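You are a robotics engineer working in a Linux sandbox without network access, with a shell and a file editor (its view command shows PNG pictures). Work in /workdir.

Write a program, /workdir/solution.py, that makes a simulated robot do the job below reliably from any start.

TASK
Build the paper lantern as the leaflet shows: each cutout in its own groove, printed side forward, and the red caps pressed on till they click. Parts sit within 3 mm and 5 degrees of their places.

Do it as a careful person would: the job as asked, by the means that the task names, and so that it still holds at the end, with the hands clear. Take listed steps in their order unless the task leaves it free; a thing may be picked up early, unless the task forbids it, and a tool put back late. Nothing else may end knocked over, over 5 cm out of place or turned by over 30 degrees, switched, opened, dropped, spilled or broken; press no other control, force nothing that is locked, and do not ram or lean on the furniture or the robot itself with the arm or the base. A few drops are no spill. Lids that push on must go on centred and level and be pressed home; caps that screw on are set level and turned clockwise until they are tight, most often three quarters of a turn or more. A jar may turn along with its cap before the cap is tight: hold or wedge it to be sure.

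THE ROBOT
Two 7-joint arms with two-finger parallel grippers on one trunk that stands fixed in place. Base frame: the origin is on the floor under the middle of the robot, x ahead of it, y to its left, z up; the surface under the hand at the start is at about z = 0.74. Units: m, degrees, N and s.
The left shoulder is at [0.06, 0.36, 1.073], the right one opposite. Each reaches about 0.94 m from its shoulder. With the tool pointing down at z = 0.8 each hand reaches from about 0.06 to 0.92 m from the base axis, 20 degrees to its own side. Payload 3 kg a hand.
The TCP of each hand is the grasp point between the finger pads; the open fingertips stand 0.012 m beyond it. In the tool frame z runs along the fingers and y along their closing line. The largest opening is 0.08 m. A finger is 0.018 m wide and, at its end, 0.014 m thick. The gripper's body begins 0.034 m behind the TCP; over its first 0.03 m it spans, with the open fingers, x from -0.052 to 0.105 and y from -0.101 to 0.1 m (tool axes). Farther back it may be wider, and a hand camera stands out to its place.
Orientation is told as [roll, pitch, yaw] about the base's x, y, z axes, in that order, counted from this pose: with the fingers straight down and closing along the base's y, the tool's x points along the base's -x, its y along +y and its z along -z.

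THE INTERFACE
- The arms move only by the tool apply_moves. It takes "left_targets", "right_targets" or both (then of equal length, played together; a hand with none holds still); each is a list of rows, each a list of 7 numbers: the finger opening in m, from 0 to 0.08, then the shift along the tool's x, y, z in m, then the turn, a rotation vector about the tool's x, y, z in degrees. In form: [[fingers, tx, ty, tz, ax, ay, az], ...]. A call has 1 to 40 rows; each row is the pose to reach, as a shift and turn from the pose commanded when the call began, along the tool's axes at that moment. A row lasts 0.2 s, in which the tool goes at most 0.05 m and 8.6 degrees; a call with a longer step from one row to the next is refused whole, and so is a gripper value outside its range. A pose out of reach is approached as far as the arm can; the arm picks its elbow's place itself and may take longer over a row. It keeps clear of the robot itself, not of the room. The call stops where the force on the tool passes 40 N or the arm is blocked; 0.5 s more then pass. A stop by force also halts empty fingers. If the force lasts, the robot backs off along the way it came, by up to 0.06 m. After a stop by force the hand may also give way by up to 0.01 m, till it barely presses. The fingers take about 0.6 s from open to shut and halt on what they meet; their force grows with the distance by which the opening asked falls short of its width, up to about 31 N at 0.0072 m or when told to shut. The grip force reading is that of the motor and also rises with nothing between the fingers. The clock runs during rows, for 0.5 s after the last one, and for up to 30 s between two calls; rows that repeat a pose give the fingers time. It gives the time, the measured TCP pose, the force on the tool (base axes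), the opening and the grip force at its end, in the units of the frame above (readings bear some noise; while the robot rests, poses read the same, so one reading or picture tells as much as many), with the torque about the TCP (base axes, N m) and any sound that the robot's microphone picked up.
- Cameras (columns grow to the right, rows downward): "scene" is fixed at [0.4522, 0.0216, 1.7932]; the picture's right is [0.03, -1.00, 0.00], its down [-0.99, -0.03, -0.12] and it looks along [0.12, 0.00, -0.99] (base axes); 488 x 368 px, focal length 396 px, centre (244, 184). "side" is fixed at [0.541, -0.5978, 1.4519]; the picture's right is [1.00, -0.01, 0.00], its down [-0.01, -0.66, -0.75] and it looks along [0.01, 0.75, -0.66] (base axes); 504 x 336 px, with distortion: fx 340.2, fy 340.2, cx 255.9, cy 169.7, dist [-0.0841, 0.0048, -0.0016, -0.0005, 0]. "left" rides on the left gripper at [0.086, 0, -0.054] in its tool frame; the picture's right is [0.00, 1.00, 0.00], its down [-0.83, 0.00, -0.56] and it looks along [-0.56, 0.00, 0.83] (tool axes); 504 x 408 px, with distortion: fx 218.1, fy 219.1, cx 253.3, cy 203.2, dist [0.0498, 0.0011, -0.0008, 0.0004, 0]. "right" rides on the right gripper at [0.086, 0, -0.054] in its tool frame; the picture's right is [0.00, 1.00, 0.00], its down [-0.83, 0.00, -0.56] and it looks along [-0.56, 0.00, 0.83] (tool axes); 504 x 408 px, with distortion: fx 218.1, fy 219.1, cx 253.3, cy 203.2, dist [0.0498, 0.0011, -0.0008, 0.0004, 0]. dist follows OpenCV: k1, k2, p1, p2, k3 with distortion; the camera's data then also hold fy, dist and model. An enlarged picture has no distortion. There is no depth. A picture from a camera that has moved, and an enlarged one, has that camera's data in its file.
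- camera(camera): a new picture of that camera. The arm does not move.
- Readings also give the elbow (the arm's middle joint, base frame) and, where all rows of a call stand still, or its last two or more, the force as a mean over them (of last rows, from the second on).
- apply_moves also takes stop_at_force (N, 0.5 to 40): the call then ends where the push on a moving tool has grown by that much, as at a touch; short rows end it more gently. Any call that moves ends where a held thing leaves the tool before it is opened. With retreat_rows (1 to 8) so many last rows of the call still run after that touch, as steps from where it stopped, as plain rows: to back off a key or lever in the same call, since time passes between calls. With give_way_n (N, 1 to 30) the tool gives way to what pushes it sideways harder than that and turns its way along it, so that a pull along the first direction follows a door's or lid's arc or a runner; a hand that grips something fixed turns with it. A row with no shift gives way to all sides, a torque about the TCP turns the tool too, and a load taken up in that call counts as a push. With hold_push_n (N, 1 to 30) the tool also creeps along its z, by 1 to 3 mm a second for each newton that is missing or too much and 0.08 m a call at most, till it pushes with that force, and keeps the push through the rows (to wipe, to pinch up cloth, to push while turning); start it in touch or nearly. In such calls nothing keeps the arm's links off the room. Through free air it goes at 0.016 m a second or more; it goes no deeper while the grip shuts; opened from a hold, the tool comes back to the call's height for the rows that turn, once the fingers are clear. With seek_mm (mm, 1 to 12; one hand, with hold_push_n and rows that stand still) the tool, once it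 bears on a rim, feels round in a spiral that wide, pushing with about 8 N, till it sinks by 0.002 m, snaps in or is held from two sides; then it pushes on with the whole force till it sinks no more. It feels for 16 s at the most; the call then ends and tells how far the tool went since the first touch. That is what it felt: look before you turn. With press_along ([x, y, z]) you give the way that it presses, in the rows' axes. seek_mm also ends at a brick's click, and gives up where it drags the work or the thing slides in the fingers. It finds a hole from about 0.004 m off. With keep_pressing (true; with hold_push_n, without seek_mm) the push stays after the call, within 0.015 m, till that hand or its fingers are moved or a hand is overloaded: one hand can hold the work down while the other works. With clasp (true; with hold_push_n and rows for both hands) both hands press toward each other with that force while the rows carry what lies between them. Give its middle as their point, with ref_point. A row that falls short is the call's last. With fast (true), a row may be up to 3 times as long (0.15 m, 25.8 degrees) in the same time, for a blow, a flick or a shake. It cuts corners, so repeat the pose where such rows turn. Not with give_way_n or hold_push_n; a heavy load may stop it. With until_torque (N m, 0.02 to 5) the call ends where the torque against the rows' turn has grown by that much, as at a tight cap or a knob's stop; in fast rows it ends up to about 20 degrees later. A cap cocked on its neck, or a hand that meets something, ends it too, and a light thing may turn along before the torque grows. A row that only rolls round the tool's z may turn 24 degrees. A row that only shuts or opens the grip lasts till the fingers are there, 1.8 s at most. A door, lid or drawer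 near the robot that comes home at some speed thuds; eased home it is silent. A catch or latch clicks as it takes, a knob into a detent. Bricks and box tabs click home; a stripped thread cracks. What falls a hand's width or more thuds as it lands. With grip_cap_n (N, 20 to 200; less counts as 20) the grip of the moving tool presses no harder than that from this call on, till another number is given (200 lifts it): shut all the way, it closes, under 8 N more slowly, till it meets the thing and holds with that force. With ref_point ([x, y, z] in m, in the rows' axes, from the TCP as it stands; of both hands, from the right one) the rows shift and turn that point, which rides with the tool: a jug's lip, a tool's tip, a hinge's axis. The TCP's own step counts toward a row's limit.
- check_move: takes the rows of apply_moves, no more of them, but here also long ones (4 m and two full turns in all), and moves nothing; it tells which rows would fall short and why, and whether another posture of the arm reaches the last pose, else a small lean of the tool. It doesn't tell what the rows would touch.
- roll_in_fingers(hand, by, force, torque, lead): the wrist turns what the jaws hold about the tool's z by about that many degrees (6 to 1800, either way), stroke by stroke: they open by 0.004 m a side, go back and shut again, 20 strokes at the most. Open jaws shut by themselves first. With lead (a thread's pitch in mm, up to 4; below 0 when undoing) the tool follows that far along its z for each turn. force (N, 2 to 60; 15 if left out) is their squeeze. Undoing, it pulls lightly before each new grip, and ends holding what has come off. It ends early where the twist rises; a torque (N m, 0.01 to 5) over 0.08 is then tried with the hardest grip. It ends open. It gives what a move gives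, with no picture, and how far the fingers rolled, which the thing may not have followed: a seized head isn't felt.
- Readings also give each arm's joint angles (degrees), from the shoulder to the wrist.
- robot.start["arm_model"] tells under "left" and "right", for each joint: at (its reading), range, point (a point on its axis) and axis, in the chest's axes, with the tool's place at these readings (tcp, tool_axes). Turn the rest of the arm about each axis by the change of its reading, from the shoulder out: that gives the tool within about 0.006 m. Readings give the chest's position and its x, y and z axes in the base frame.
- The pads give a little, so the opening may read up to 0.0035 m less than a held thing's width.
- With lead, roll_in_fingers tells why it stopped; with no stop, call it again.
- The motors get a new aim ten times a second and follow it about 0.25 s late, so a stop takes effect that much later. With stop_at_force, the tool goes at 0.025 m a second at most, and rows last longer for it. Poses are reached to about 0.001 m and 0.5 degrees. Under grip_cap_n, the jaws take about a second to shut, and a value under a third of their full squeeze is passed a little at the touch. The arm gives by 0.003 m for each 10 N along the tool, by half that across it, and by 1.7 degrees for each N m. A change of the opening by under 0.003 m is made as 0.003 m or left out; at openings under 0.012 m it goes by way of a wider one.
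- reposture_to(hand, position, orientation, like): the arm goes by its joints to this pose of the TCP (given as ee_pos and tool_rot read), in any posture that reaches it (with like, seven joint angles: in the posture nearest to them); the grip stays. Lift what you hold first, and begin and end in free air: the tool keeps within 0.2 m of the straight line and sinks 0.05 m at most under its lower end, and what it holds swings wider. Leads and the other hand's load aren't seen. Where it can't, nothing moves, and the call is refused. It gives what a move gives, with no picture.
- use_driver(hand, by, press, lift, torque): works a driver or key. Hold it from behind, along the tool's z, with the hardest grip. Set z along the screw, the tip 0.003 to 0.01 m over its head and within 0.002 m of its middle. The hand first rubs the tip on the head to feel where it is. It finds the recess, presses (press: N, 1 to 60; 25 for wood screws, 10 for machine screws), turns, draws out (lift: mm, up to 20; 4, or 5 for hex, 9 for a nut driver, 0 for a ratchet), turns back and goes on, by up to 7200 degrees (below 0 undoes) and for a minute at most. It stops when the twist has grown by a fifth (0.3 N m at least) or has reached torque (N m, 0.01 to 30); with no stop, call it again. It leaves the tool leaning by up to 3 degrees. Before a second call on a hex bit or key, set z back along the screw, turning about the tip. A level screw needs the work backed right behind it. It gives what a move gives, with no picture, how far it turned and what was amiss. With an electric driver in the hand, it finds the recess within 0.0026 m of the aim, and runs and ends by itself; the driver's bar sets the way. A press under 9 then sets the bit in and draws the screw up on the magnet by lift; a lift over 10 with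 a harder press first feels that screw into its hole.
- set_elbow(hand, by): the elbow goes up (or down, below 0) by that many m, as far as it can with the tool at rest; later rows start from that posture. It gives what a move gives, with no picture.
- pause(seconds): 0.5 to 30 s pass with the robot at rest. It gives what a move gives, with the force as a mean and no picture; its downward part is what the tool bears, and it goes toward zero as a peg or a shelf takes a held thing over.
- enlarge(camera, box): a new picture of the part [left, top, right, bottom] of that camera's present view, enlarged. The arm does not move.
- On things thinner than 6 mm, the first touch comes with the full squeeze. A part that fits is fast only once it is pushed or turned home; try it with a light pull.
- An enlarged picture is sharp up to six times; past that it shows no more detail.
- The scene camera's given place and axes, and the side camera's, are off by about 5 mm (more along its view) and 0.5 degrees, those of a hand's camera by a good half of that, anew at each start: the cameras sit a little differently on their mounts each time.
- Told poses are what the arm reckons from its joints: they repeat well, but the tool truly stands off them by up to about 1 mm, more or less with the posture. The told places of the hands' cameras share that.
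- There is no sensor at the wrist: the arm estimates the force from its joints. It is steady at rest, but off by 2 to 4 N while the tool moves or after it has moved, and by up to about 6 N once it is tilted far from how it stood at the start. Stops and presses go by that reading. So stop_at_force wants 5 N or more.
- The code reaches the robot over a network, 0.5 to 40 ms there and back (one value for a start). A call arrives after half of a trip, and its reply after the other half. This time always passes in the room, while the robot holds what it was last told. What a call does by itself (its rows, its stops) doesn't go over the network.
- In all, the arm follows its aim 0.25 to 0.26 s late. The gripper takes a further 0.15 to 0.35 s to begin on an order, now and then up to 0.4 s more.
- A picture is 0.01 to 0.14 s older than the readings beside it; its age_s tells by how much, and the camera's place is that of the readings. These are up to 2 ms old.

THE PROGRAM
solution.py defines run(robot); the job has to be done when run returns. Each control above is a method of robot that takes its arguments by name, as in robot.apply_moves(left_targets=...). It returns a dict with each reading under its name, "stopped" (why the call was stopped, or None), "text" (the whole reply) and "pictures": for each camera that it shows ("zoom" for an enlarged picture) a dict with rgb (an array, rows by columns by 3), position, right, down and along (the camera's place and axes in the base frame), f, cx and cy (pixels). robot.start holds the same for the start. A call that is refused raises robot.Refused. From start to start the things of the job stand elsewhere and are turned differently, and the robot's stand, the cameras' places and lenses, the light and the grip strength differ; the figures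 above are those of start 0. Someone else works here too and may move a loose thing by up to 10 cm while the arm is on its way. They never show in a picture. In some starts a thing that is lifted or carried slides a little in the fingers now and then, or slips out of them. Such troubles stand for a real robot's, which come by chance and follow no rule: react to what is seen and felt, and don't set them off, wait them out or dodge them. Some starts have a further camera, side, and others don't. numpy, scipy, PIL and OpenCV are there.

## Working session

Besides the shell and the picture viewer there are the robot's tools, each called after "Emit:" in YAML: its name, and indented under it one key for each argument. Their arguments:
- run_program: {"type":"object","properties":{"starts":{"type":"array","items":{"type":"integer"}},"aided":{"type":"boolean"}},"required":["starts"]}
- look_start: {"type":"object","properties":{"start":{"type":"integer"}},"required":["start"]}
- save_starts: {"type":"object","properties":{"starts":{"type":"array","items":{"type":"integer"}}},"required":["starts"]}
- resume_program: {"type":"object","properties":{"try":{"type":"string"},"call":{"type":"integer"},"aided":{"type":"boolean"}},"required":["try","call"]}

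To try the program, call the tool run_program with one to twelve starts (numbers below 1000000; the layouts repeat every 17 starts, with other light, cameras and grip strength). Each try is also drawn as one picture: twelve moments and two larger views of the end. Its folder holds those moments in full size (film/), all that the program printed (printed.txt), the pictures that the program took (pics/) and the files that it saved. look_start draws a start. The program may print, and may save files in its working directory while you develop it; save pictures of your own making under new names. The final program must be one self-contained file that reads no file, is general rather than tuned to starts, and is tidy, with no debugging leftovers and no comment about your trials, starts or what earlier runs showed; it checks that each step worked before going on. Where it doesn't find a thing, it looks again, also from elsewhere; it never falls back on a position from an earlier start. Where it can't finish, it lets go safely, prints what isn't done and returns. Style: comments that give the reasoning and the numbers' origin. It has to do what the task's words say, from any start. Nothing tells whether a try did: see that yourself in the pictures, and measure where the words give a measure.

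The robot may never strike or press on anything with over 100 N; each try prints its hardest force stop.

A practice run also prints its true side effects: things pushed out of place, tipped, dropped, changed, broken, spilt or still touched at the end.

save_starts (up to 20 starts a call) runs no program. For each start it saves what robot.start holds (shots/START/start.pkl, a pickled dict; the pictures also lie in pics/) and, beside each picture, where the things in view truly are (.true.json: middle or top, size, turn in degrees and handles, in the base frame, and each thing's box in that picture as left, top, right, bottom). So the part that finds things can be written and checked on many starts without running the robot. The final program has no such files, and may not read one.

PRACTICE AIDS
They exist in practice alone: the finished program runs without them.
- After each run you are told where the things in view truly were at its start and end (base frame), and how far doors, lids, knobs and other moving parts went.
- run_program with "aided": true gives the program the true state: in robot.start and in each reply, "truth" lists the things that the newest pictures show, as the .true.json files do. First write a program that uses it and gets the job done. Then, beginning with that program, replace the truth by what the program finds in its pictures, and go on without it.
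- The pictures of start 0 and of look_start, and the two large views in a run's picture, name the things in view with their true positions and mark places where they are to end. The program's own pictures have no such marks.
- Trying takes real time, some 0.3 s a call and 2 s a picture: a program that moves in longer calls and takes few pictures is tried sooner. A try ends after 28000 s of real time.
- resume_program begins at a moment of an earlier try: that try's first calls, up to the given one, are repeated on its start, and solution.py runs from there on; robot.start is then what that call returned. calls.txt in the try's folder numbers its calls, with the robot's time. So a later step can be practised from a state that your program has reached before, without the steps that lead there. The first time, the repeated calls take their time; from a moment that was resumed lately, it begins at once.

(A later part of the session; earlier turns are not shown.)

View /workdir/v/scenes0.png

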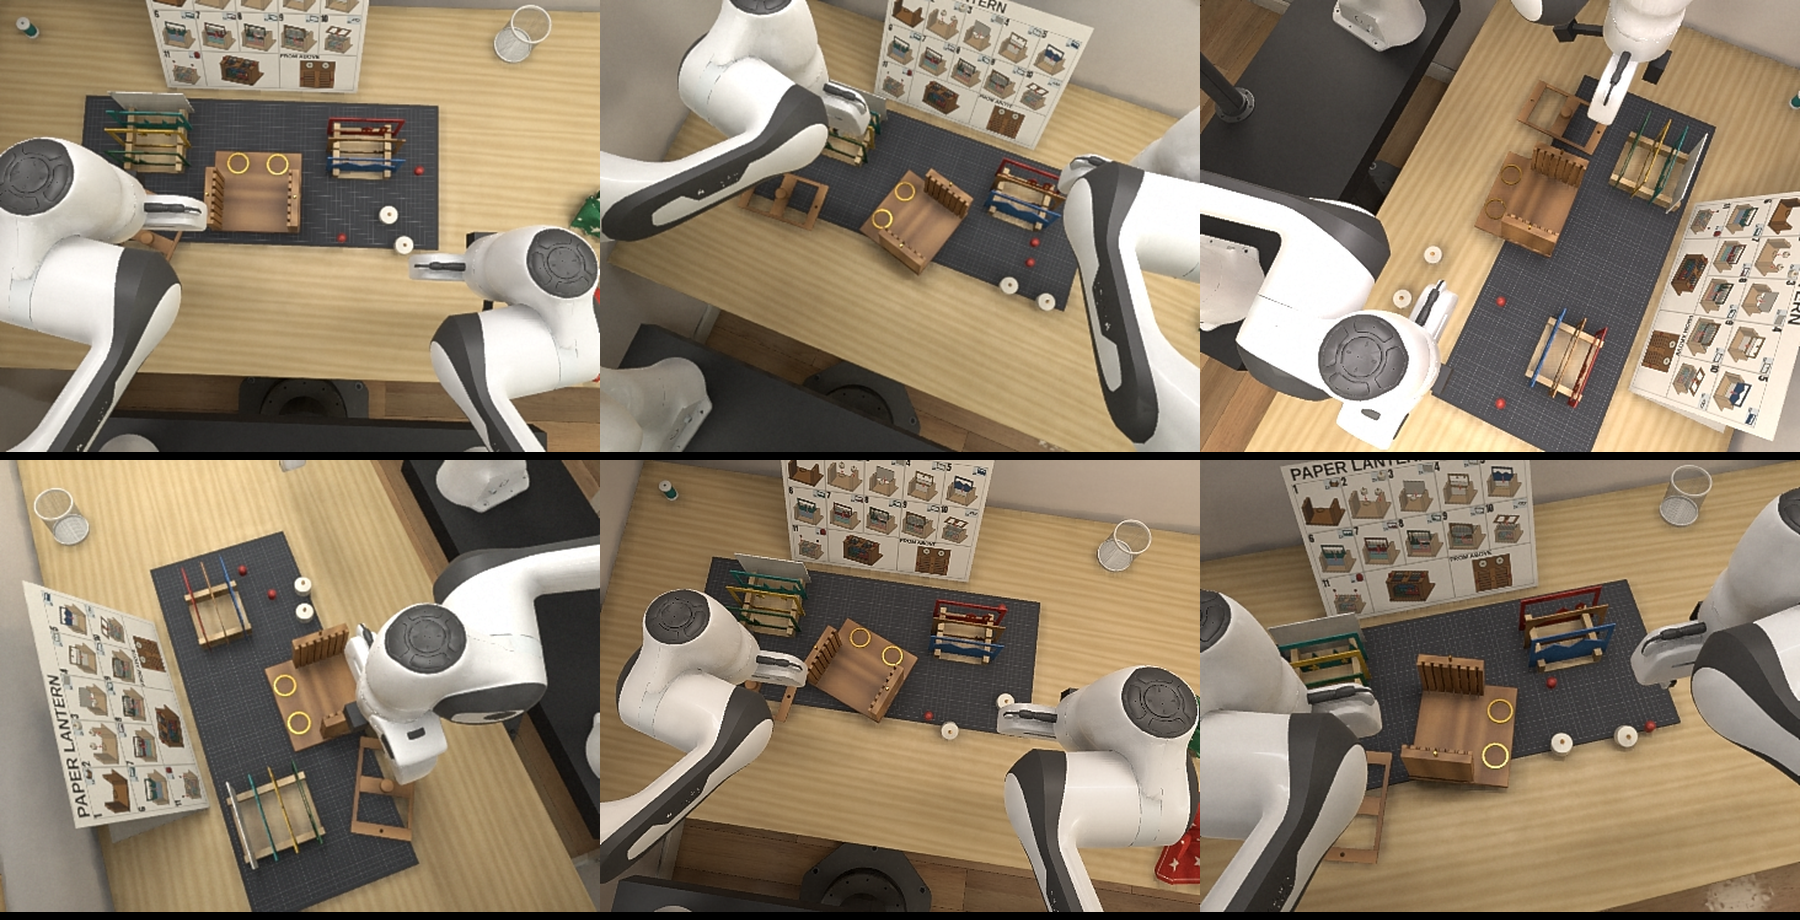

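```bash
cd /workdir; cat > dev/truths.py <<'E'
import json,glob,pickle,sys
for s in range(17):
    st=pickle.load(open(f'shots/{s}/start.pkl','rb'))
    print('==',s,st['left_ee_pos'],st['right_ee_pos'],list(st['pictures']), [round(float(x),2) for x in st['pictures']['scene']['position']])
    seen={}
    for f in glob.glob(f'shots/{s}/pics/*.true.json'):
        for t in json.load(open(f))['things']:
            if 'size' not in t: print('   ??',t); continue
            seen[(t['name'],tuple(t['centre']))]=t
    for k in sorted(seen):
        t=seen[k]
        if 'cutout' in t['name'] or 'diffuser' in t['name']: continue
        print('   ',t['name'],t['centre'],t['yaw'],t['tilt'])
    print('    cards',[(k[0].split()[0],seen[k]['centre'][:2],seen[k]['yaw'],seen[k]['tilt']) for k in sorted(seen,key=lambda k:k[1]) if 'cutout' in k[0] or 'diff' in k[0]])
E
python3 dev/truths.py | sed -n '70,400p'
```

```text
    card stand [0.785, -0.15, 0.764] -90.0 0
    card stand [0.805, 0.29, 0.764] -90.0 0
    lantern frame [0.6, 0.103, 0.815] 12.0 0
    pin cap [0.569, -0.068, 0.75] -47.0 0
    pin cap [0.764, -0.273, 0.758] -31.0 0
    project board [0.74, 0.07, 0.744] -90.0 0
    roof frame [0.556, 0.315, 0.761] 9.0 4
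    cards [('mountain', [0.745, -0.15], -90.0, 0), ('fir', [0.745, 0.29], -90.0, 0), ('gate', [0.785, -0.15], -90.0, 0), ('star', [0.787, 0.29], -90.0, 2), ('village', [0.825, -0.15], -90.0, 0), ('forest', [0.825, 0.29], -90.0, 0), ('diffuser', [0.865, 0.29], -90.0, 0)]
== 7 [0.6155, 0.2248, 1.07] [0.5729, -0.3279, 1.0265] ['scene', 'right', 'left', 'side'] [0.38, -0.08, 1.8]
    battery tealight [0.516, -0.196, 0.764] -102.0 18
    battery tealight [0.596, -0.211, 0.767] 110.0 0
    card stand [0.735, -0.2, 0.764] -90.0 0
    card stand [0.755, 0.24, 0.764] -90.0 0
    lantern frame [0.568, 0.041, 0.815] 13.0 0
    pin cap [0.611, -0.317, 0.758] 144.0 0
    pin cap [0.654, -0.26, 0.758] -129.0 0
    project board [0.69, 0.02, 0.744] -90.0 0
    roof frame [0.55, 0.32, 0.763] -34.0 0
    cards [('mountain', [0.695, -0.2], -90.0, 0), ('fir', [0.695, 0.24], -90.0, 0), ('gate', [0.735, -0.2], -90.0, 0), ('star', [0.737, 0.24], -90.0, 2), ('village', [0.775, -0.2], -90.0, 0), ('forest', [0.775, 0.24], -90.0, 0), ('diffuser', [0.815, 0.24], -90.0, 0)]
== 8 [0.5429, 0.175, 1.0796] [0.598, -0.2433, 1.0904] ['scene', 'right', 'left', 'side'] [0.41, 0.1, 1.8]
    battery tealight [0.457, -0.003, 0.759] 157.0 0
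    battery tealight [0.59, -0.213, 0.767] 59.0 0
    card stand [0.735, -0.1, 0.764] -90.0 0
    card stand [0.755, 0.34, 0.764] -90.0 0
    lantern frame [0.642, 0.12, 0.815] -90.0 0
    pin cap [0.463, -0.063, 0.75] -67.0 0
    pin cap [0.708, -0.227, 0.758] -160.0 0
    project board [0.69, 0.12, 0.744] -90.0 0
    roof frame [0.507, 0.363, 0.762] -15.0 4
    cards [('mountain', [0.695, -0.1], -90.0, 0), ('fir', [0.695, 0.34], -90.0, 0), ('gate', [0.735, -0.1], -90.0, 0), ('star', [0.737, 0.34], -90.0, 2), ('village', [0.775, -0.1], -90.0, 0), ('forest', [0.775, 0.34], -90.0, 0), ('diffuser', [0.815, 0.34], -90.0, 0)]
== 9 [0.5445, 0.2928, 1.1217] [0.6141, -0.165, 1.0718] ['scene', 'right', 'left', 'side'] [0.33, -0.03, 1.75]
    battery tealight [0.392, -0.001, 0.759] 44.0 0
    battery tealight [0.573, -0.029, 0.767] 112.0 0
    card stand [0.735, -0.1, 0.764] -90.0 0
    card stand [0.755, 0.34, 0.764] -90.0 0
    lantern frame [0.595, 0.12, 0.815] -19.0 0
    pin cap [0.442, -0.101, 0.75] 163.0 0
    pin cap [0.676, -0.2, 0.758] -173.0 0
    project board [0.69, 0.12, 0.744] -90.0 0
    roof frame [0.502, 0.377, 0.761] -75.0 4
    cards [('mountain', [0.695, -0.1], -90.0, 0), ('fir', [0.695, 0.34], -90.0, 0), ('gate', [0.735, -0.1], -90.0, 0), ('star', [0.737, 0.34], -90.0, 2), ('village', [0.775, -0.1], -90.0, 0), ('forest', [0.775, 0.34], -90.0, 0), ('diffuser', [0.815, 0.34], -90.0, 0)]
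== 10 [0.5863, 0.3085, 1.0279] [0.4897, -0.1839, 1.1044] ['scene', 'right', 'left', 'side'] [0.27, 0.49, 2.09]
    battery tealight [0.472, -0.048, 0.759] -124.0 0
    battery tealight [0.64, -0.069, 0.767] 146.0 0
    card stand [0.805, 0.34, 0.764] -90.0 0
    lantern frame [0.692, 0.12, 0.815] -90.0 0
    pin cap [0.476, -0.182, 0.75] -9.0 0
    pin cap [0.736, -0.268, 0.758] -101.0 0
    project board [0.74, 0.12, 0.744] -90.0 0
    roof frame [0.566, 0.349, 0.762] -154.0 4
    cards [('mountain', [0.745, -0.1], -90.0, 0), ('fir', [0.745, 0.34], -90.0, 0), ('gate', [0.785, -0.1], -90.0, 0), ('star', [0.787, 0.34], -90.0, 2), ('village', [0.825, -0.1], -90.0, 0), ('forest', [0.825, 0.34], -90.0, 0), ('diffuser', [0.865, 0.34], -90.0, 0)]
== 11 [0.515, 0.3625, 1.0248] [0.4149, -0.584, 1.0177] ['scene', 'right', 'left', 'side'] [0.31, 0.09, 1.95]
   ?? {'name': 'napkin', 'centre': [0.393, -0.569, 0.761], 'corners': [[0.278, -0.511, 0.753], [0.334, -0.694, 0.744], [0.461, -0.606, 0.75], [0.441, -0.491, 0.742]], 'top_z': 0.801, 'own_corners': [[0.404, -0.524, 0.74], [0.447, -0.615, 0.747], [0.327, -0.682, 0.74], [0.28, -0.516, 0.74]], 'lies_open': 0.35, 'box': [51, 290, 149, 343]}
   ?? {'name': 'napkin', 'centre': [0.608, -0.582, 0.763], 'corners': [[0.515, -0.648, 0.74], [0.634, -0.679, 0.743], [0.68, -0.574, 0.744], [0.59, -0.5, 0.744]], 'top_z': 0.802, 'own_corners': [[0.628, -0.554, 0.742], [0.66, -0.623, 0.76], [0.683, -0.635, 0.786], [0.515, -0.648, 0.74]], 'lies_open': 0.27}
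   ?? {'name': 'napkin', 'centre': [0.393, -0.569, 0.761], 'corners': [[0.278, -0.511, 0.753], [0.334, -0.694, 0.744], [0.461, -0.606, 0.75], [0.441, -0.491, 0.742]], 'top_z': 0.801, 'own_corners': [[0.404, -0.524, 0.74], [0.447, -0.615, 0.747], [0.327, -0.682, 0.74], [0.28, -0.516, 0.74]], 'lies_open': 0.35}
   ?? {'name': 'napkin', 'centre': [0.608, -0.582, 0.763], 'corners': [[0.515, -0.648, 0.74], [0.634, -0.679, 0.743], [0.68, -0.574, 0.744], [0.59, -0.5, 0.744]], 'top_z': 0.802, 'own_corners': [[0.628, -0.554, 0.742], [0.66, -0.623, 0.76], [0.683, -0.635, 0.786], [0.515, -0.648, 0.74]], 'lies_open': 0.27}
   ?? {'name': 'napkin', 'centre': [0.393, -0.569, 0.761], 'corners': [[0.278, -0.511, 0.753], [0.334, -0.694, 0.744], [0.461, -0.606, 0.75], [0.441, -0.491, 0.742]], 'top_z': 0.801, 'own_corners': [[0.404, -0.524, 0.74], [0.447, -0.615, 0.747], [0.327, -0.682, 0.74], [0.28, -0.516, 0.74]], 'lies_open': 0.35, 'box': [160, -7, 320, 177]}
   ?? {'name': 'napkin', 'centre': [0.608, -0.582, 0.763], 'corners': [[0.515, -0.648, 0.74], [0.634, -0.679, 0.743], [0.68, -0.574, 0.744], [0.59, -0.5, 0.744]], 'top_z': 0.802, 'own_corners': [[0.628, -0.554, 0.742], [0.66, -0.623, 0.76], [0.683, -0.635, 0.786], [0.515, -0.648, 0.74]], 'lies_open': 0.27, 'box': [201, 186, 297, 272]}
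   ?? {'name': 'napkin', 'centre': [0.393, -0.569, 0.761], 'corners': [[0.278, -0.511, 0.753], [0.334, -0.694, 0.744], [0.461, -0.606, 0.75], [0.441, -0.491, 0.742]], 'top_z': 0.801, 'own_corners': [[0.404, -0.524, 0.74], [0.447, -0.615, 0.747], [0.327, -0.682, 0.74], [0.28, -0.516, 0.74]], 'lies_open': 0.35}
   ?? {'name': 'napkin', 'centre': [0.608, -0.582, 0.763], 'corners': [[0.515, -0.648, 0.74], [0.634, -0.679, 0.743], [0.68, -0.574, 0.744], [0.59, -0.5, 0.744]], 'top_z': 0.802, 'own_corners': [[0.628, -0.554, 0.742], [0.66, -0.623, 0.76], [0.683, -0.635, 0.786], [0.515, -0.648, 0.74]], 'lies_open': 0.27}
    battery tealight [0.561, -0.018, 0.767] 10.0 0
    battery tealight [0.59, 0.052, 0.767] 167.0 0
    card stand [0.763, 0.39, 0.764] -90.0 0
    lantern frame [0.545, 0.254, 0.815] 103.0 0
    pin cap [0.561, -0.067, 0.758] 12.0 0
    pin cap [0.746, -0.151, 0.758] 21.0 0
    roof frame [0.56, 0.459, 0.763] 15.0 0
    cards [('mountain', [0.702, -0.05], -90.0, 0), ('fir', [0.703, 0.39], -90.0, 0), ('gate', [0.742, -0.05], -90.0, 0), ('star', [0.745, 0.39], -90.0, 2), ('village', [0.782, -0.05], -90.0, 0), ('forest', [0.783, 0.39], -90.0, 0), ('diffuser', [0.823, 0.39], -90.0, 0)]
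== 12 [0.5482, 0.3343, 1.1192] [0.6381, -0.1912, 1.0563] ['scene', 'right', 'left', 'side'] [0.38, -0.06, 1.76]
    battery tealight [0.539, -0.052, 0.767] 58.0 0
    battery tealight [0.62, -0.004, 0.767] -54.0 0
    card stand [0.735, -0.05, 0.764] -90.0 0
    card stand [0.755, 0.39, 0.764] -90.0 0
    lantern frame [0.642, 0.17, 0.815] -90.0 0
    pin cap [0.444, -0.027, 0.75] -49.0 0
    pin cap [0.696, -0.189, 0.758] -145.0 0
    project board [0.69, 0.17, 0.744] -90.0 0
    roof frame [0.552, 0.435, 0.763] -105.0 0
    cards [('mountain', [0.695, -0.05], -90.0, 0), ('fir', [0.695, 0.39], -90.0, 0), ('gate', [0.735, -0.05], -90.0, 0), ('star', [0.737, 0.39], -90.0, 2), ('village', [0.775, -0.05], -90.0, 0), ('forest', [0.775, 0.39], -90.0, 0), ('diffuser', [0.815, 0.39], -90.0, 0)]
== 13 [0.5628, 0.2239, 1.02] [0.5433, -0.2332, 1.1241] ['scene', 'right', 'left', 'side'] [0.46, 0.13, 1.86]
    battery tealight [0.515, -0.152, 0.759] -104.0 0
    battery tealight [0.611, -0.268, 0.767] -17.0 0
    card stand [0.785, -0.15, 0.764] -90.0 0
    card stand [0.805, 0.29, 0.764] -90.0 0
    lantern frame [0.596, 0.118, 0.815] 167.0 0
    pin cap [0.609, -0.07, 0.758] -9.0 0
    pin cap [0.796, -0.294, 0.758] 148.0 0
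    project board [0.74, 0.07, 0.744] -90.0 0
    roof frame [0.563, 0.349, 0.762] 136.0 4
    cards [('mountain', [0.745, -0.15], -90.0, 0), ('fir', [0.745, 0.29], -90.0, 0), ('gate', [0.785, -0.15], -90.0, 0), ('star', [0.787, 0.29], -90.0, 2), ('village', [0.825, -0.15], -90.0, 0), ('forest', [0.825, 0.29], -90.0, 0), ('diffuser', [0.865, 0.29], -90.0, 0)]
== 14 [0.6119, 0.3078, 1.066] [0.5395, -0.2562, 1.1226] ['scene', 'right', 'left', 'side'] [0.27, 0.04, 1.74]
    battery tealight [0.454, -0.172, 0.759] 151.0 0
    battery tealight [0.559, -0.086, 0.767] -83.0 0
    card stand [0.737, -0.151, 0.764] -89.0 0
    card stand [0.752, 0.289, 0.764] -89.0 0
    lantern frame [0.642, 0.068, 0.815] -89.0 0
    pin cap [0.536, -0.171, 0.758] -111.0 0
    pin cap [0.692, -0.301, 0.758] -95.0 0
    project board [0.69, 0.068, 0.744] -89.0 0
    roof frame [0.519, 0.303, 0.762] -175.0 4
    cards [('fir', [0.692, 0.288], -89.0, 0), ('mountain', [0.697, -0.152], -89.0, 0), ('star', [0.734, 0.289], -89.0, 2), ('gate', [0.737, -0.151], -89.0, 0), ('forest', [0.772, 0.289], -89.0, 0), ('village', [0.777, -0.151], -89.0, 0), ('diffuser', [0.812, 0.289], -89.0, 0)]
== 15 [0.5063, 0.2981, 1.0482] [0.6375, -0.2522, 1.0907] ['scene', 'right', 'left', 'side'] [0.3, -0.02, 1.76]
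    battery tealight [0.516, -0.167, 0.764] 28.0 18
    battery tealight [0.607, -0.09, 0.767] -102.0 0
    card stand [0.735, -0.1, 0.764] -90.0 0
    card stand [0.755, 0.34, 0.764] -90.0 0
    lantern frame [0.642, 0.12, 0.815] -90.0 0
    pin cap [0.517, -0.098, 0.75] 105.0 0
    pin cap [0.727, -0.213, 0.758] 143.0 0
    project board [0.69, 0.12, 0.744] -90.0 0
    roof frame [0.546, 0.39, 0.763] -116.0 0
    cards [('mountain', [0.695, -0.1], -90.0, 0), ('fir', [0.695, 0.34], -90.0, 0), ('gate', [0.735, -0.1], -90.0, 0), ('star', [0.737, 0.34], -90.0, 2), ('village', [0.775, -0.1], -90.0, 0), ('forest', [0.775, 0.34], -90.0, 0), ('diffuser', [0.815, 0.34], -90.0, 0)]
== 16 [0.5168, 0.2425, 1.0318] [0.4887, -0.1658, 1.1118] ['scene', 'right', 'left', 'side'] [0.44, 0.02, 1.78]
    battery tealight [0.467, -0.205, 0.759] -82.0 0
    battery tealight [0.534, -0.08, 0.767] -97.0 0
    card stand [0.735, -0.1, 0.764] -90.0 0
    card stand [0.755, 0.34, 0.764] -90.0 0
    lantern frame [0.579, 0.107, 0.815] -86.0 0
    pin cap [0.548, -0.034, 0.758] 32.0 0
    pin cap [0.652, -0.233, 0.758] -149.0 0
    project board [0.69, 0.12, 0.744] -90.0 0
    roof frame [0.547, 0.341, 0.763] 118.0 0
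    cards [('mountain', [0.695, -0.1], -90.0, 0), ('fir', [0.695, 0.34], -90.0, 0), ('gate', [0.735, -0.1], -90.0, 0), ('star', [0.737, 0.34], -90.0, 2), ('village', [0.775, -0.1], -90.0, 0), ('forest', [0.775, 0.34], -90.0, 0), ('diffuser', [0.815, 0.34], -90.0, 0)]
```

View /workdir/v/scenes1.png

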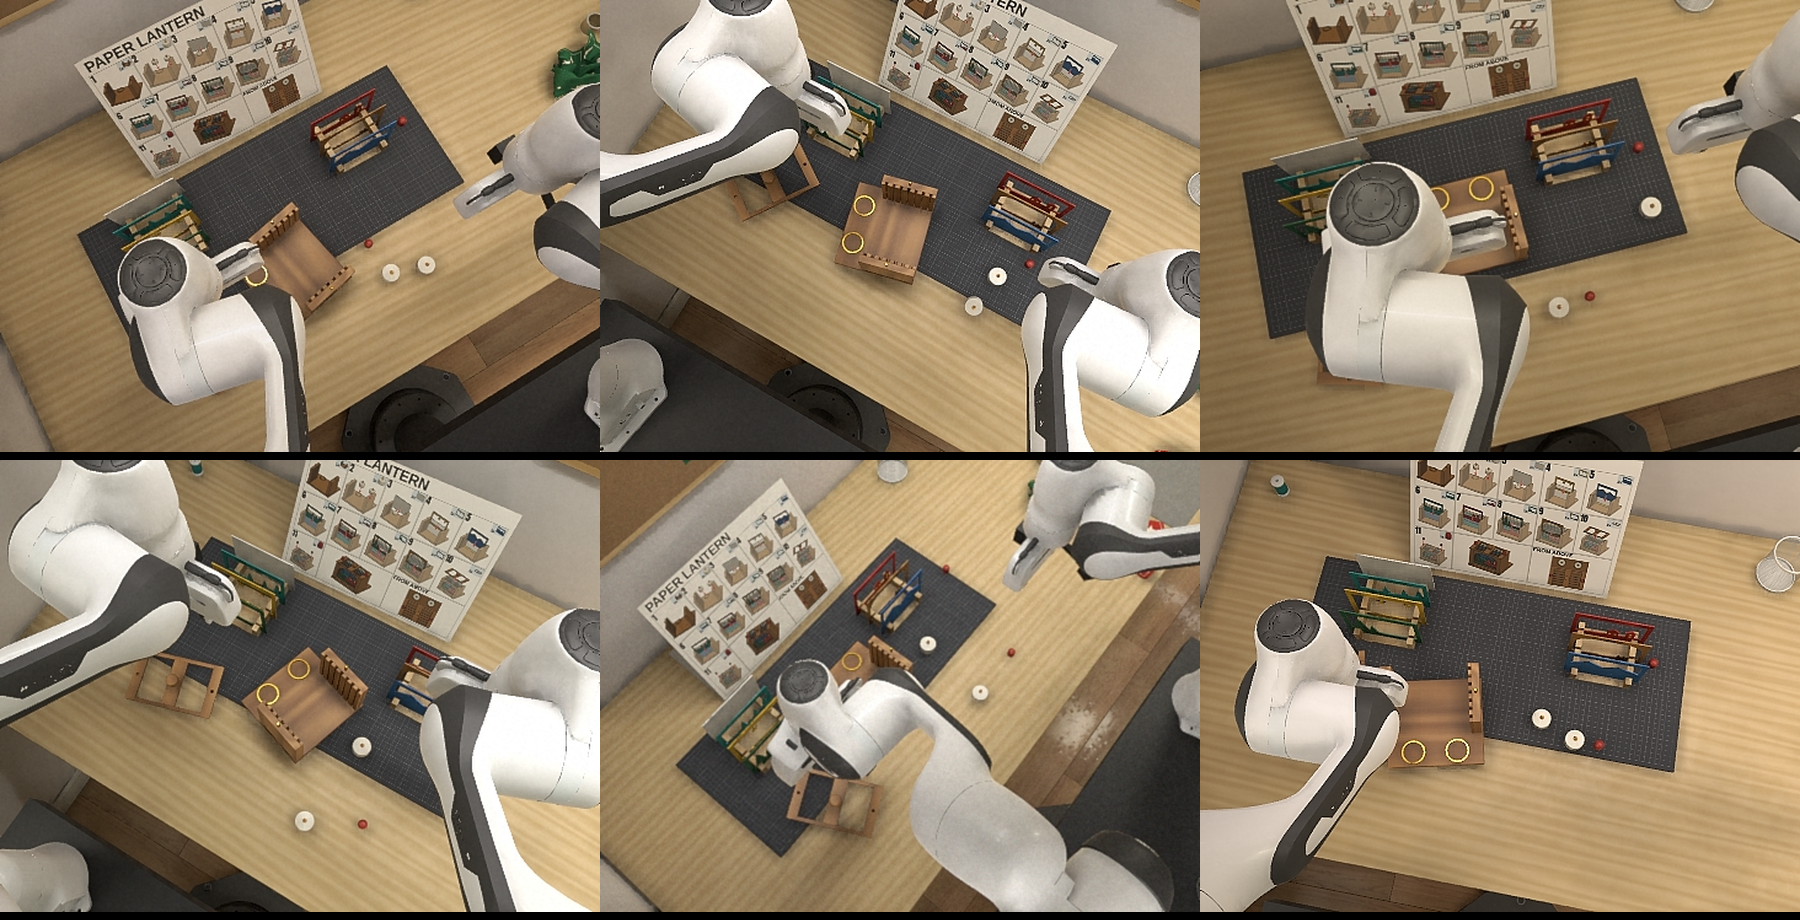

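View /workdir/v/scenes2.png

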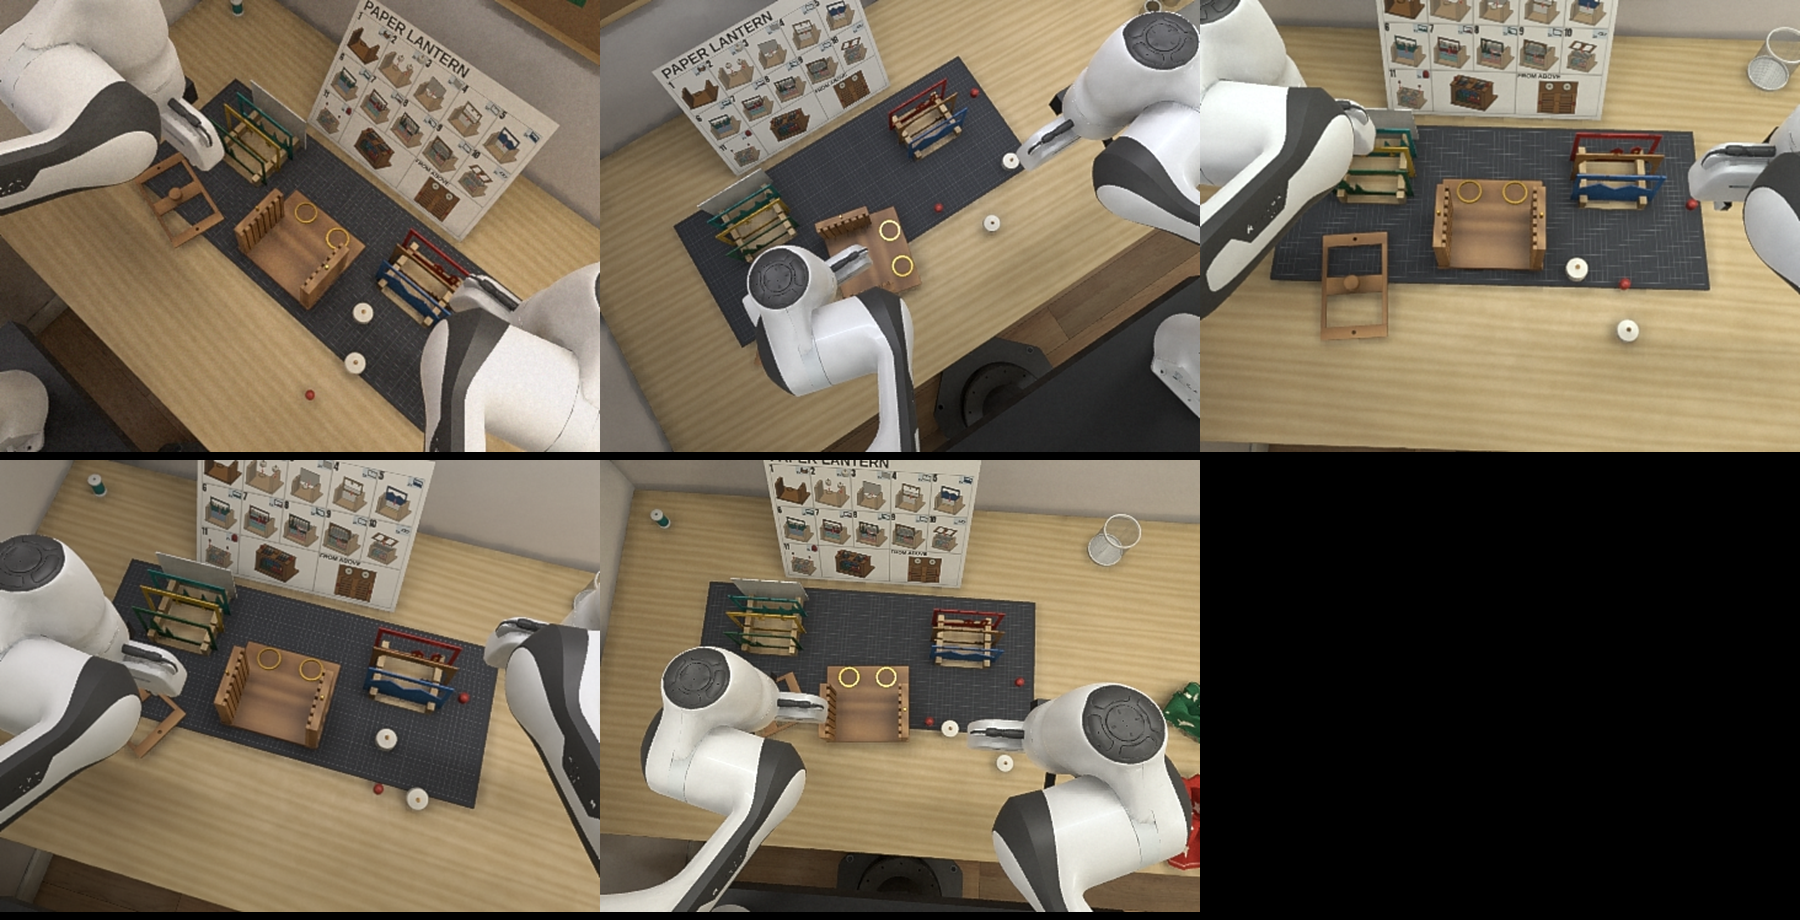

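```bash
cd /workdir; cat > dev/base.py <<'E'
import numpy as np, cv2, pickle, time
from scipy.spatial.transform import Rotation as Rot
from PIL import Image
R0=np.diag([-1.,1,-1])
def rpy2R(r): return Rot.from_euler('xyz',r,degrees=True).as_matrix()@R0
def R2rpy(R): return Rot.from_matrix(R@R0.T).as_euler('xyz',degrees=True)
class Arm:
    def __init__(s,robot,hand):
        s.r=robot; s.h=hand; st=robot.start
        s.p=np.array(st[hand+'_ee_pos'],float); s.R=rpy2R(st[hand+'_tool_rot']); s.w=0.08 if st[hand+'_width']>0.078 else st[hand+'_width']
    def go(s,p=None,R=None,w=None,step=0.045,rstep=8,hold=0,**kw):
        p=s.p if p is None else np.array(p,float); R=s.R if R is None else R; w=s.w if w is None else w
        d=s.R.T@(p-s.p); rv=Rot.from_matrix(s.R.T@R).as_rotvec(degrees=True)
        n=int(max(1,np.ceil(np.linalg.norm(d)/step),np.ceil(np.linalg.norm(rv)/rstep)))
        rows=[[w,*(d*i/n),*(rv*i/n)] for i in range(1,n+1)]
        rows+= [rows[-1]]*hold
        o=s.r.apply_moves(**{s.h+'_targets':[[float(x) for x in r] for r in rows]},**kw)
        s.w=w
        if o['stopped']:
            s.p=np.array(o[s.h+'_ee_pos']); s.R=rpy2R(o[s.h+'_tool_rot'])
        else: s.p=p; s.R=R
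        return o
def save(name,pic):
    Image.fromarray(pic['rgb']).save(name+'.png'); pickle.dump(pic,open(name+'.pkl','wb'))
E
cat dev/base.py > solution.py; cat >> solution.py <<'E'
def run(robot):
    L=Arm(robot,'left'); Rr=Arm(robot,'right')
    o=Rr.go([0.45,-0.40,1.1]); print(o['text']); print(list(o), list(o['pictures']))
    o=L.go([0.62,0.12,1.12],rpy2R([0,-20,0])); print(o['text'])
    t=time.time()
    o=robot.camera(camera='left'); print(o['text'], list(o)); save('leaf_full',o['pictures']['left'])
    for i,(x,y) in enumerate([(a,b) for b in (130,220,310) for a in (110,200,290)]):
        o=robot.enlarge(camera='left',box=[x,y,x+110,y+96]); save(f'leaf{i}',o['pictures']['zoom'])
    print(o['text'],{k:(v.shape if k=='rgb' else v) for k,v in o['pictures']['zoom'].items()})
    o=L.go([0.45,0.50,1.1],rpy2R([0,0,0]))
    o=robot.camera(camera='scene'); save('scene',o['pictures']['scene'])
    for i,b in enumerate([[150,110,260,200],[70,60,180,150],[250,85,360,175],[80,140,190,225],[260,150,350,220]]):
        o=robot.enlarge(camera='scene',box=b); save(f'sc{i}',o['pictures']['zoom'])
        print(o['text'],{k:(v.shape if k=='rgb' else v) for k,v in o['pictures']['zoom'].items()})
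E
```

```text
(no output)
```

Emit:
run_program:
  starts: [0]
  aided: true

```text
start 0: the program ran to its end; ended at 9 s after 19 calls; force stops 0; side effects: none; picture: runs/002_start0/film.png
truly, at the start (base frame, m): lantern frame middle [0.642, 0.12, 0.815], turned -90.0 degrees; gate cutout middle [0.735, -0.1, 0.806], turned -90.0 degrees; fir cutout middle [0.695, 0.34, 0.806], turned -90.0 degrees; village cutout middle [0.775, -0.1, 0.806], turned -90.0 degrees; forest cutout middle [0.775, 0.34, 0.806], turned -90.0 degrees; mountain cutout middle [0.695, -0.1, 0.806], turned -90.0 degrees; star cutout middle [0.737, 0.34, 0.806], turned -90.0 degrees; diffuser sheet middle [0.815, 0.34, 0.806], turned -90.0 degrees; roof frame middle [0.534, 0.344, 0.763], turned 159.0 degrees; battery tealight middle [0.537, -0.193, 0.767], turned -117.0 degrees; battery tealight middle [0.6, -0.16, 0.767], turned 60.0 degrees; pin cap middle [0.549, -0.063, 0.758], turned -24.0 degrees; pin cap middle [0.699, -0.225, 0.758], turned 92.0 degrees; card stand middle [0.735, -0.1, 0.764], turned -90.0 degrees; project board middle [0.69, 0.12, 0.744], turned -90.0 degrees; card stand middle [0.755, 0.34, 0.764], turned -90.0 degrees
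truly, at the end (base frame, m): lantern frame middle [0.642, 0.12, 0.815], turned -90.0 degrees; gate cutout middle [0.735, -0.1, 0.806], turned -90.0 degrees; fir cutout middle [0.695, 0.34, 0.806], turned -90.0 degrees; village cutout middle [0.775, -0.1, 0.806], turned -90.0 degrees; forest cutout middle [0.775, 0.34, 0.806], turned -90.0 degrees; mountain cutout middle [0.695, -0.1, 0.806], turned -90.0 degrees; star cutout middle [0.737, 0.34, 0.806], turned -90.0 degrees; diffuser sheet middle [0.815, 0.34, 0.806], turned -90.0 degrees; roof frame middle [0.534, 0.344, 0.763], turned 159.0 degrees; battery tealight middle [0.537, -0.193, 0.767], turned -117.0 degrees; battery tealight middle [0.6, -0.16, 0.767], turned 60.0 degrees; pin cap middle [0.549, -0.063, 0.758], turned -24.0 degrees; pin cap middle [0.699, -0.225, 0.758], turned 92.0 degrees; napkin middle [0.393, -0.619, 0.761], its own corners [[0.403, -0.575, 0.74], [0.446, -0.665, 0.747], [0.327, -0.732, 0.74], [0.28, -0.566, 0.74]], 35% lying open; napkin middle [0.608, -0.632, 0.763], its own corners [[0.628, -0.604, 0.742], [0.659, -0.673, 0.76], [0.683, -0.685, 0.786], [0.515, -0.699, 0.74]], 27% lying open
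0.05, -0.29]
left_width: 0.08
left_grasp_force: 0.0
left_joint angles: [10.7, 0.0, 14.1, 116.9, -11.8, 45.7, 32.0]
left_elbow: [0.1349, 0.3248, 1.389]
right_ee_pos: [0.4497, -0.3997, 1.1004]
right_tool_rot: [0.0, 0.0, 0.0]
right_force: [-0.2, -1.4, -0.8]
right_moment: [0.13, 0.13, -0.05]
right_width: 0.08
right_grasp_force: 0.1
right_joint angles: [-1.4, -28.9, -4.0, 143.1, -2.1, 65.8, -4.0]
right_elbow: [-0.021, -0.364, 1.3889]
left joints allow a turn about the tool's z of: [240.0, -80.0]
chest position: [-0.0, 0.0002, 1.0728]
chest axes: [[1.0, -0.0001, 0.0], [0.0001, 1.0, -0.0001], [0.0, 0.0001, 1.0]]
taken ['stopped', 'text', 'taken', 'truth', 'pictures']
4.48 times; it has an f, cx and cy of its own {'position': array([0.522 , 0.1192, 1.1409]), 'right': array([-5.e-04,  1.e+00,  3.e-04]), 'down': array([5.836e-01, 1.000e-04, 8.120e-01]), 'along': array([ 8.120e-01,  6.000e-04, -5.836e-01]), 'f': 977.1, 'cx': -145.2, 'cy': -461.8, 'age_s': 0.099, 'rgb': (408, 504, 3)}
4.09 times; it has an f, cx and cy of its own {'position': array([0.4522, 0.0216, 1.7932]), 'right': array([ 0.0346, -0.9994,  0.    ]), 'down': array([-0.9925, -0.0344, -0.1177]), 'along': array([ 0.1176,  0.0041, -0.9931]), 'f': 1621.1, 'cx': 403.5, 'cy': 302.6, 'age_s': 0.113, 'rgb': (368, 488, 3)}
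4.09 times; it has an f, cx and cy of its own {'position': array([0.4522, 0.0216, 1.7932]), 'right': array([ 0.0346, -0.9994,  0.    ]), 'down': array([-0.9925, -0.0344, -0.1177]), 'along': array([ 0.1176,  0.0041, -0.9931]), 'f': 1621.1, 'cx': 730.6, 'cy': 507.0, 'age_s': 0.119, 'rgb': (368, 488, 3)}
4.09 times; it has an f, cx and cy of its own {'position': array([0.4522, 0.0216, 1.7932]), 'right': array([ 0.0346, -0.9994,  0.    ]), 'down': array([-0.9925, -0.0344, -0.1177]), 'along': array([ 0.1176,  0.0041, -0.9931]), 'f': 1621.1, 'cx': -5.4, 'cy': 404.8, 'age_s': 0.111, 'rgb': (368, 488, 3)}
4.33 times; it has an f, cx and cy of its own {'position': array([0.4522, 0.0216, 1.7932]), 'right': array([ 0.0346, -0.9994,  0.    ]), 'down': array([-0.9925, -0.0344, -0.1177]), 'along': array([ 0.1176,  0.0041, -0.9931]), 'f': 1716.4, 'cx': 715.9, 'cy': 190.5, 'age_s': 0.127, 'rgb': (368, 488, 3)}
5.26 times; it has an f, cx and cy of its own {'position': array([0.4522, 0.0216, 1.7932]), 'right': array([ 0.0346, -0.9994,  0.    ]), 'down': array([-0.9925, -0.0344, -0.1177]), 'along': array([ 0.1176,  0.0041, -0.9931]), 'f': 2084.2, 'cx': -76.7, 'cy': 178.7, 'age_s': 0.1, 'rgb': (368, 488, 3)}
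```

```bash
cd /workdir; ls runs runs/002_start0 runs/002_start0/*/ | head -100; head -c 3000 runs/002_start0/printed.txt; cat runs/002_start0/calls.txt; cat > dev/tile.py <<'E'
import sys
from PIL import Image, ImageDraw
out=sys.argv[1]; cols=int(sys.argv[2]); sc=float(sys.argv[3]); fs=sys.argv[4:]
rot=False
if fs[0]=='rot': rot=True; fs=fs[1:]
ims=[Image.open(f).convert('RGB') for f in fs]
if rot: ims=[i.rotate(180) for i in ims]
w=int(max(i.size[0] for i in ims)*sc);h=int(max(i.size[1] for i in ims)*sc)
W=Image.new('RGB',(w*cols,h*((len(ims)+cols-1)//cols)))
for k,i in enumerate(ims):
    i=i.resize((int(i.size[0]*sc),int(i.size[1]*sc)),Image.LANCZOS)
    ImageDraw.Draw(i).text((3,3),fs[k].split('/')[-1],fill=(255,255,0))
    W.paste(i,((k%cols)*w,(k//cols)*h))
W.save(out)
E
cd runs/002_start0; python3 ../../dev/tile.py ../../v/a.png 3 1.2 rot leaf{8,7,6,5,4,3,2,1,0}.png;  python3 ../../dev/tile.py ../../v/b.png 3 1.3 sc{0,1,2,3,4}.png leaf_full.png
```

```text
runs:
002_start0

runs/002_start0:
calls.txt
film
film.png
leaf0.pkl
leaf0.png
leaf1.pkl
leaf1.png
leaf2.pkl
leaf2.png
leaf3.pkl
leaf3.png
leaf4.pkl
leaf4.png
leaf5.pkl
leaf5.png
leaf6.pkl
leaf6.png
leaf7.pkl
leaf7.png
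leaf8.pkl
leaf8.png
leaf_full.pkl
leaf_full.png
pics
printed.txt
sc0.pkl
sc0.png
sc1.pkl
sc1.png
sc2.pkl
sc2.png
sc3.pkl
sc3.png
sc4.pkl
sc4.png
scene.pkl
scene.png
solution.py

runs/002_start0/film/:
00_0s.png
01_0s.png
02_8s.png
03_8s.png
04_8s.png
05_8s.png
06_8s.png
07_8s.png
08_8s.png
09_8s.png
10_9s.png
11_9s.png

runs/002_start0/pics/:
000_left.json
000_left.png
000_right.json
000_right.png
000_scene.json
000_scene.png
000_side.json
000_side.png
003_left.json
003_left.png
004_zoom.json
004_zoom.png
005_zoom.json
005_zoom.png
006_zoom.json
006_zoom.png
007_zoom.json
007_zoom.png
008_zoom.json
008_zoom.png
009_zoom.json
009_zoom.png
010_zoom.json
010_zoom.png
011_zoom.json
011_zoom.png
012_zoom.json
012_zoom.png
015_scene.json
015_scene.png
016_zoom.json
016_zoom.png
017_zoom.json
017_zoom.png
018_zoom.json
018_zoom.png
019_zoom.json
019_zoom.png
020_zoom.json
020_zoom.png
time_s: 1.6
left_ee_pos: [0.5338, 0.2469, 1.1043]
left_tool_rot: [0.0, -0.1, 0.0]
left_force: [-0.4, 0.7, 0.1]
left_moment: [-0.09, -0.04, -0.13]
left_width: 0.08
left_grasp_force: 0.2
left_joint angles: [6.9, -11.9, 6.2, 126.9, 1.4, 64.9, 12.4]
left_elbow: [0.0741, 0.3489, 1.399]
right_ee_pos: [0.4498, -0.3994, 1.1]
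right_tool_rot: [0.1, 0.0, 0.1]
right_force: [-0.1, -0.5, -1.8]
right_moment: [0.03, 0.11, -0.1]
right_width: 0.08
right_grasp_force: 0.1
right_joint angles: [-1.3, -28.9, -4.1, 143.1, -2.0, 65.8, -4.2]
right_elbow: [-0.021, -0.364, 1.3889]
right joints allow a turn about the tool's z of: [180.0, -260.0]
chest position: [0.0001, 0.0002, 1.0728]
chest axes: [[1.0, -0.0001, -0.0001], [0.0001, 1.0, -0.0001], [0.0001, 0.0001, 1.0]]
['stopped', 'text', 'time_s', 'left_ee_pos', 'left_tool_rot', 'left_force', 'left_moment', 'left_width', 'left_grasp_force', 'left_joint angles', 'left_elbow', 'right_ee_pos', 'right_tool_rot', 'right_force', 'right_moment', 'right_width', 'right_grasp_force', 'right_joint angles', 'right_elbow', "right joints allow a turn about the tool's z of", 'chest position', 'chest axes', 'truth', 'pictures'] []
time_s: 2.9
left_ee_pos: [0.6197, 0.1198, 1.1199]
left_tool_rot: [0.2, -19.9, 0.1]
left_force: [-0.3, 2.3, -0.4]
left_moment: [-0.09, -0.05, -0.29]
left_width: 0.08
left_grasp_force: 0.0
left_joint angles: [10.7, 0.0, 14.1, 116.9, -11.8, 45.7, 32.0]
left_elbow: [0.1349, 0.3248, 1.389]
right_ee_pos: [0.4497, -0.3997, 1.1004]
right_tool_rot: [0.0, 0.0, 0.0]
right_force: [-0.2, -1.4, -0.8]
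right_moment: [0.13, 0.13, -0.05]
right_width: 0.08
right_grasp_force: 0.1
right_joint angles: [-1.4, -28.9, -4.0, 143.1, -2.1, 65.8, -4.0]
right_elbow: [-0.021, -0.364, 1.3889]
left joints allow a turn about the tool's z of: [240.0, -80.0]
chest position: [-0.0, 0.0002, 1.0728]
chest axes: [[1.0, -0.0001, 0.0], [0.0001, 1.0, -0.0001], [0.0, 0.0001, 1.0]]
taken ['stopped', 'text', 'taken', 'truth', 'pictures']
4.48 times; it has an f, cx and cy of its own {'position': array([0.522 , 0.1192, 1.1409]), 'right': array([-5.e-04,  1.e+00,  3.e-04]), 'down': array([5.836e-01, 1.000e-04, 8.120e-01]), 'along': array([ 8.120e-01,  6.000e-04, -5.836e-01]), 'f': 977.1, 'cx': -145.2, 'cy': -461.8, 'age_s': 0.099, 'rgb': (408, 504, 3)}
4.09 times; it has an f, cx and cy of its own {'position': array([0.4522, 0.0216, 1.7932]), 'right': array([ 0.0346, -0.9994,  0.    ]), 'down': array([-0.9925, -0.0344, -0.1177]), 'along': array([ 0.1176,  0.0041, -0.9931]), 'f': 1621.1, 'cx': 403.5, 'cy': 302.6, 'age_s': 0.113, 'rgb': (368, 488, 3)}
4.09 times; it has an f, cx and cy of its own {'position': array([0.4522, 0.0216, 1.7932]), 'right': array([ 0.0346, -0.9994,  0.    ]), 'down': array([-0.9925, -0.0344, -0.1177]), 'along': array([ 0.1176,  0.0041, -0.9931]), 'f': 1621.1, 'cx': 730.6, 'cy': 507.0, 'age_s': 0.119, 'rgb': (368, 488, 3)}
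4.09 times; it has an f, cx and cy of its own {'position': array([0.4522, 0.0216, 1.7932]), 'right': array([ 0.03461 1.6 s apply_moves
2 2.9 s apply_moves
3 2.9 s camera
4 3.1 s enlarge
5 3.2 s enlarge
6 3.4 s enlarge
7 3.5 s enlarge
8 3.7 s enlarge
9 3.9 s enlarge
10 4.1 s enlarge
11 4.3 s enlarge
12 4.5 s enlarge
13 7.9 s apply_moves
14 7.9 s camera
15 8.1 s enlarge
16 8.2 s enlarge
17 8.4 s enlarge
18 8.5 s enlarge
19 8.7 s enlarge
```

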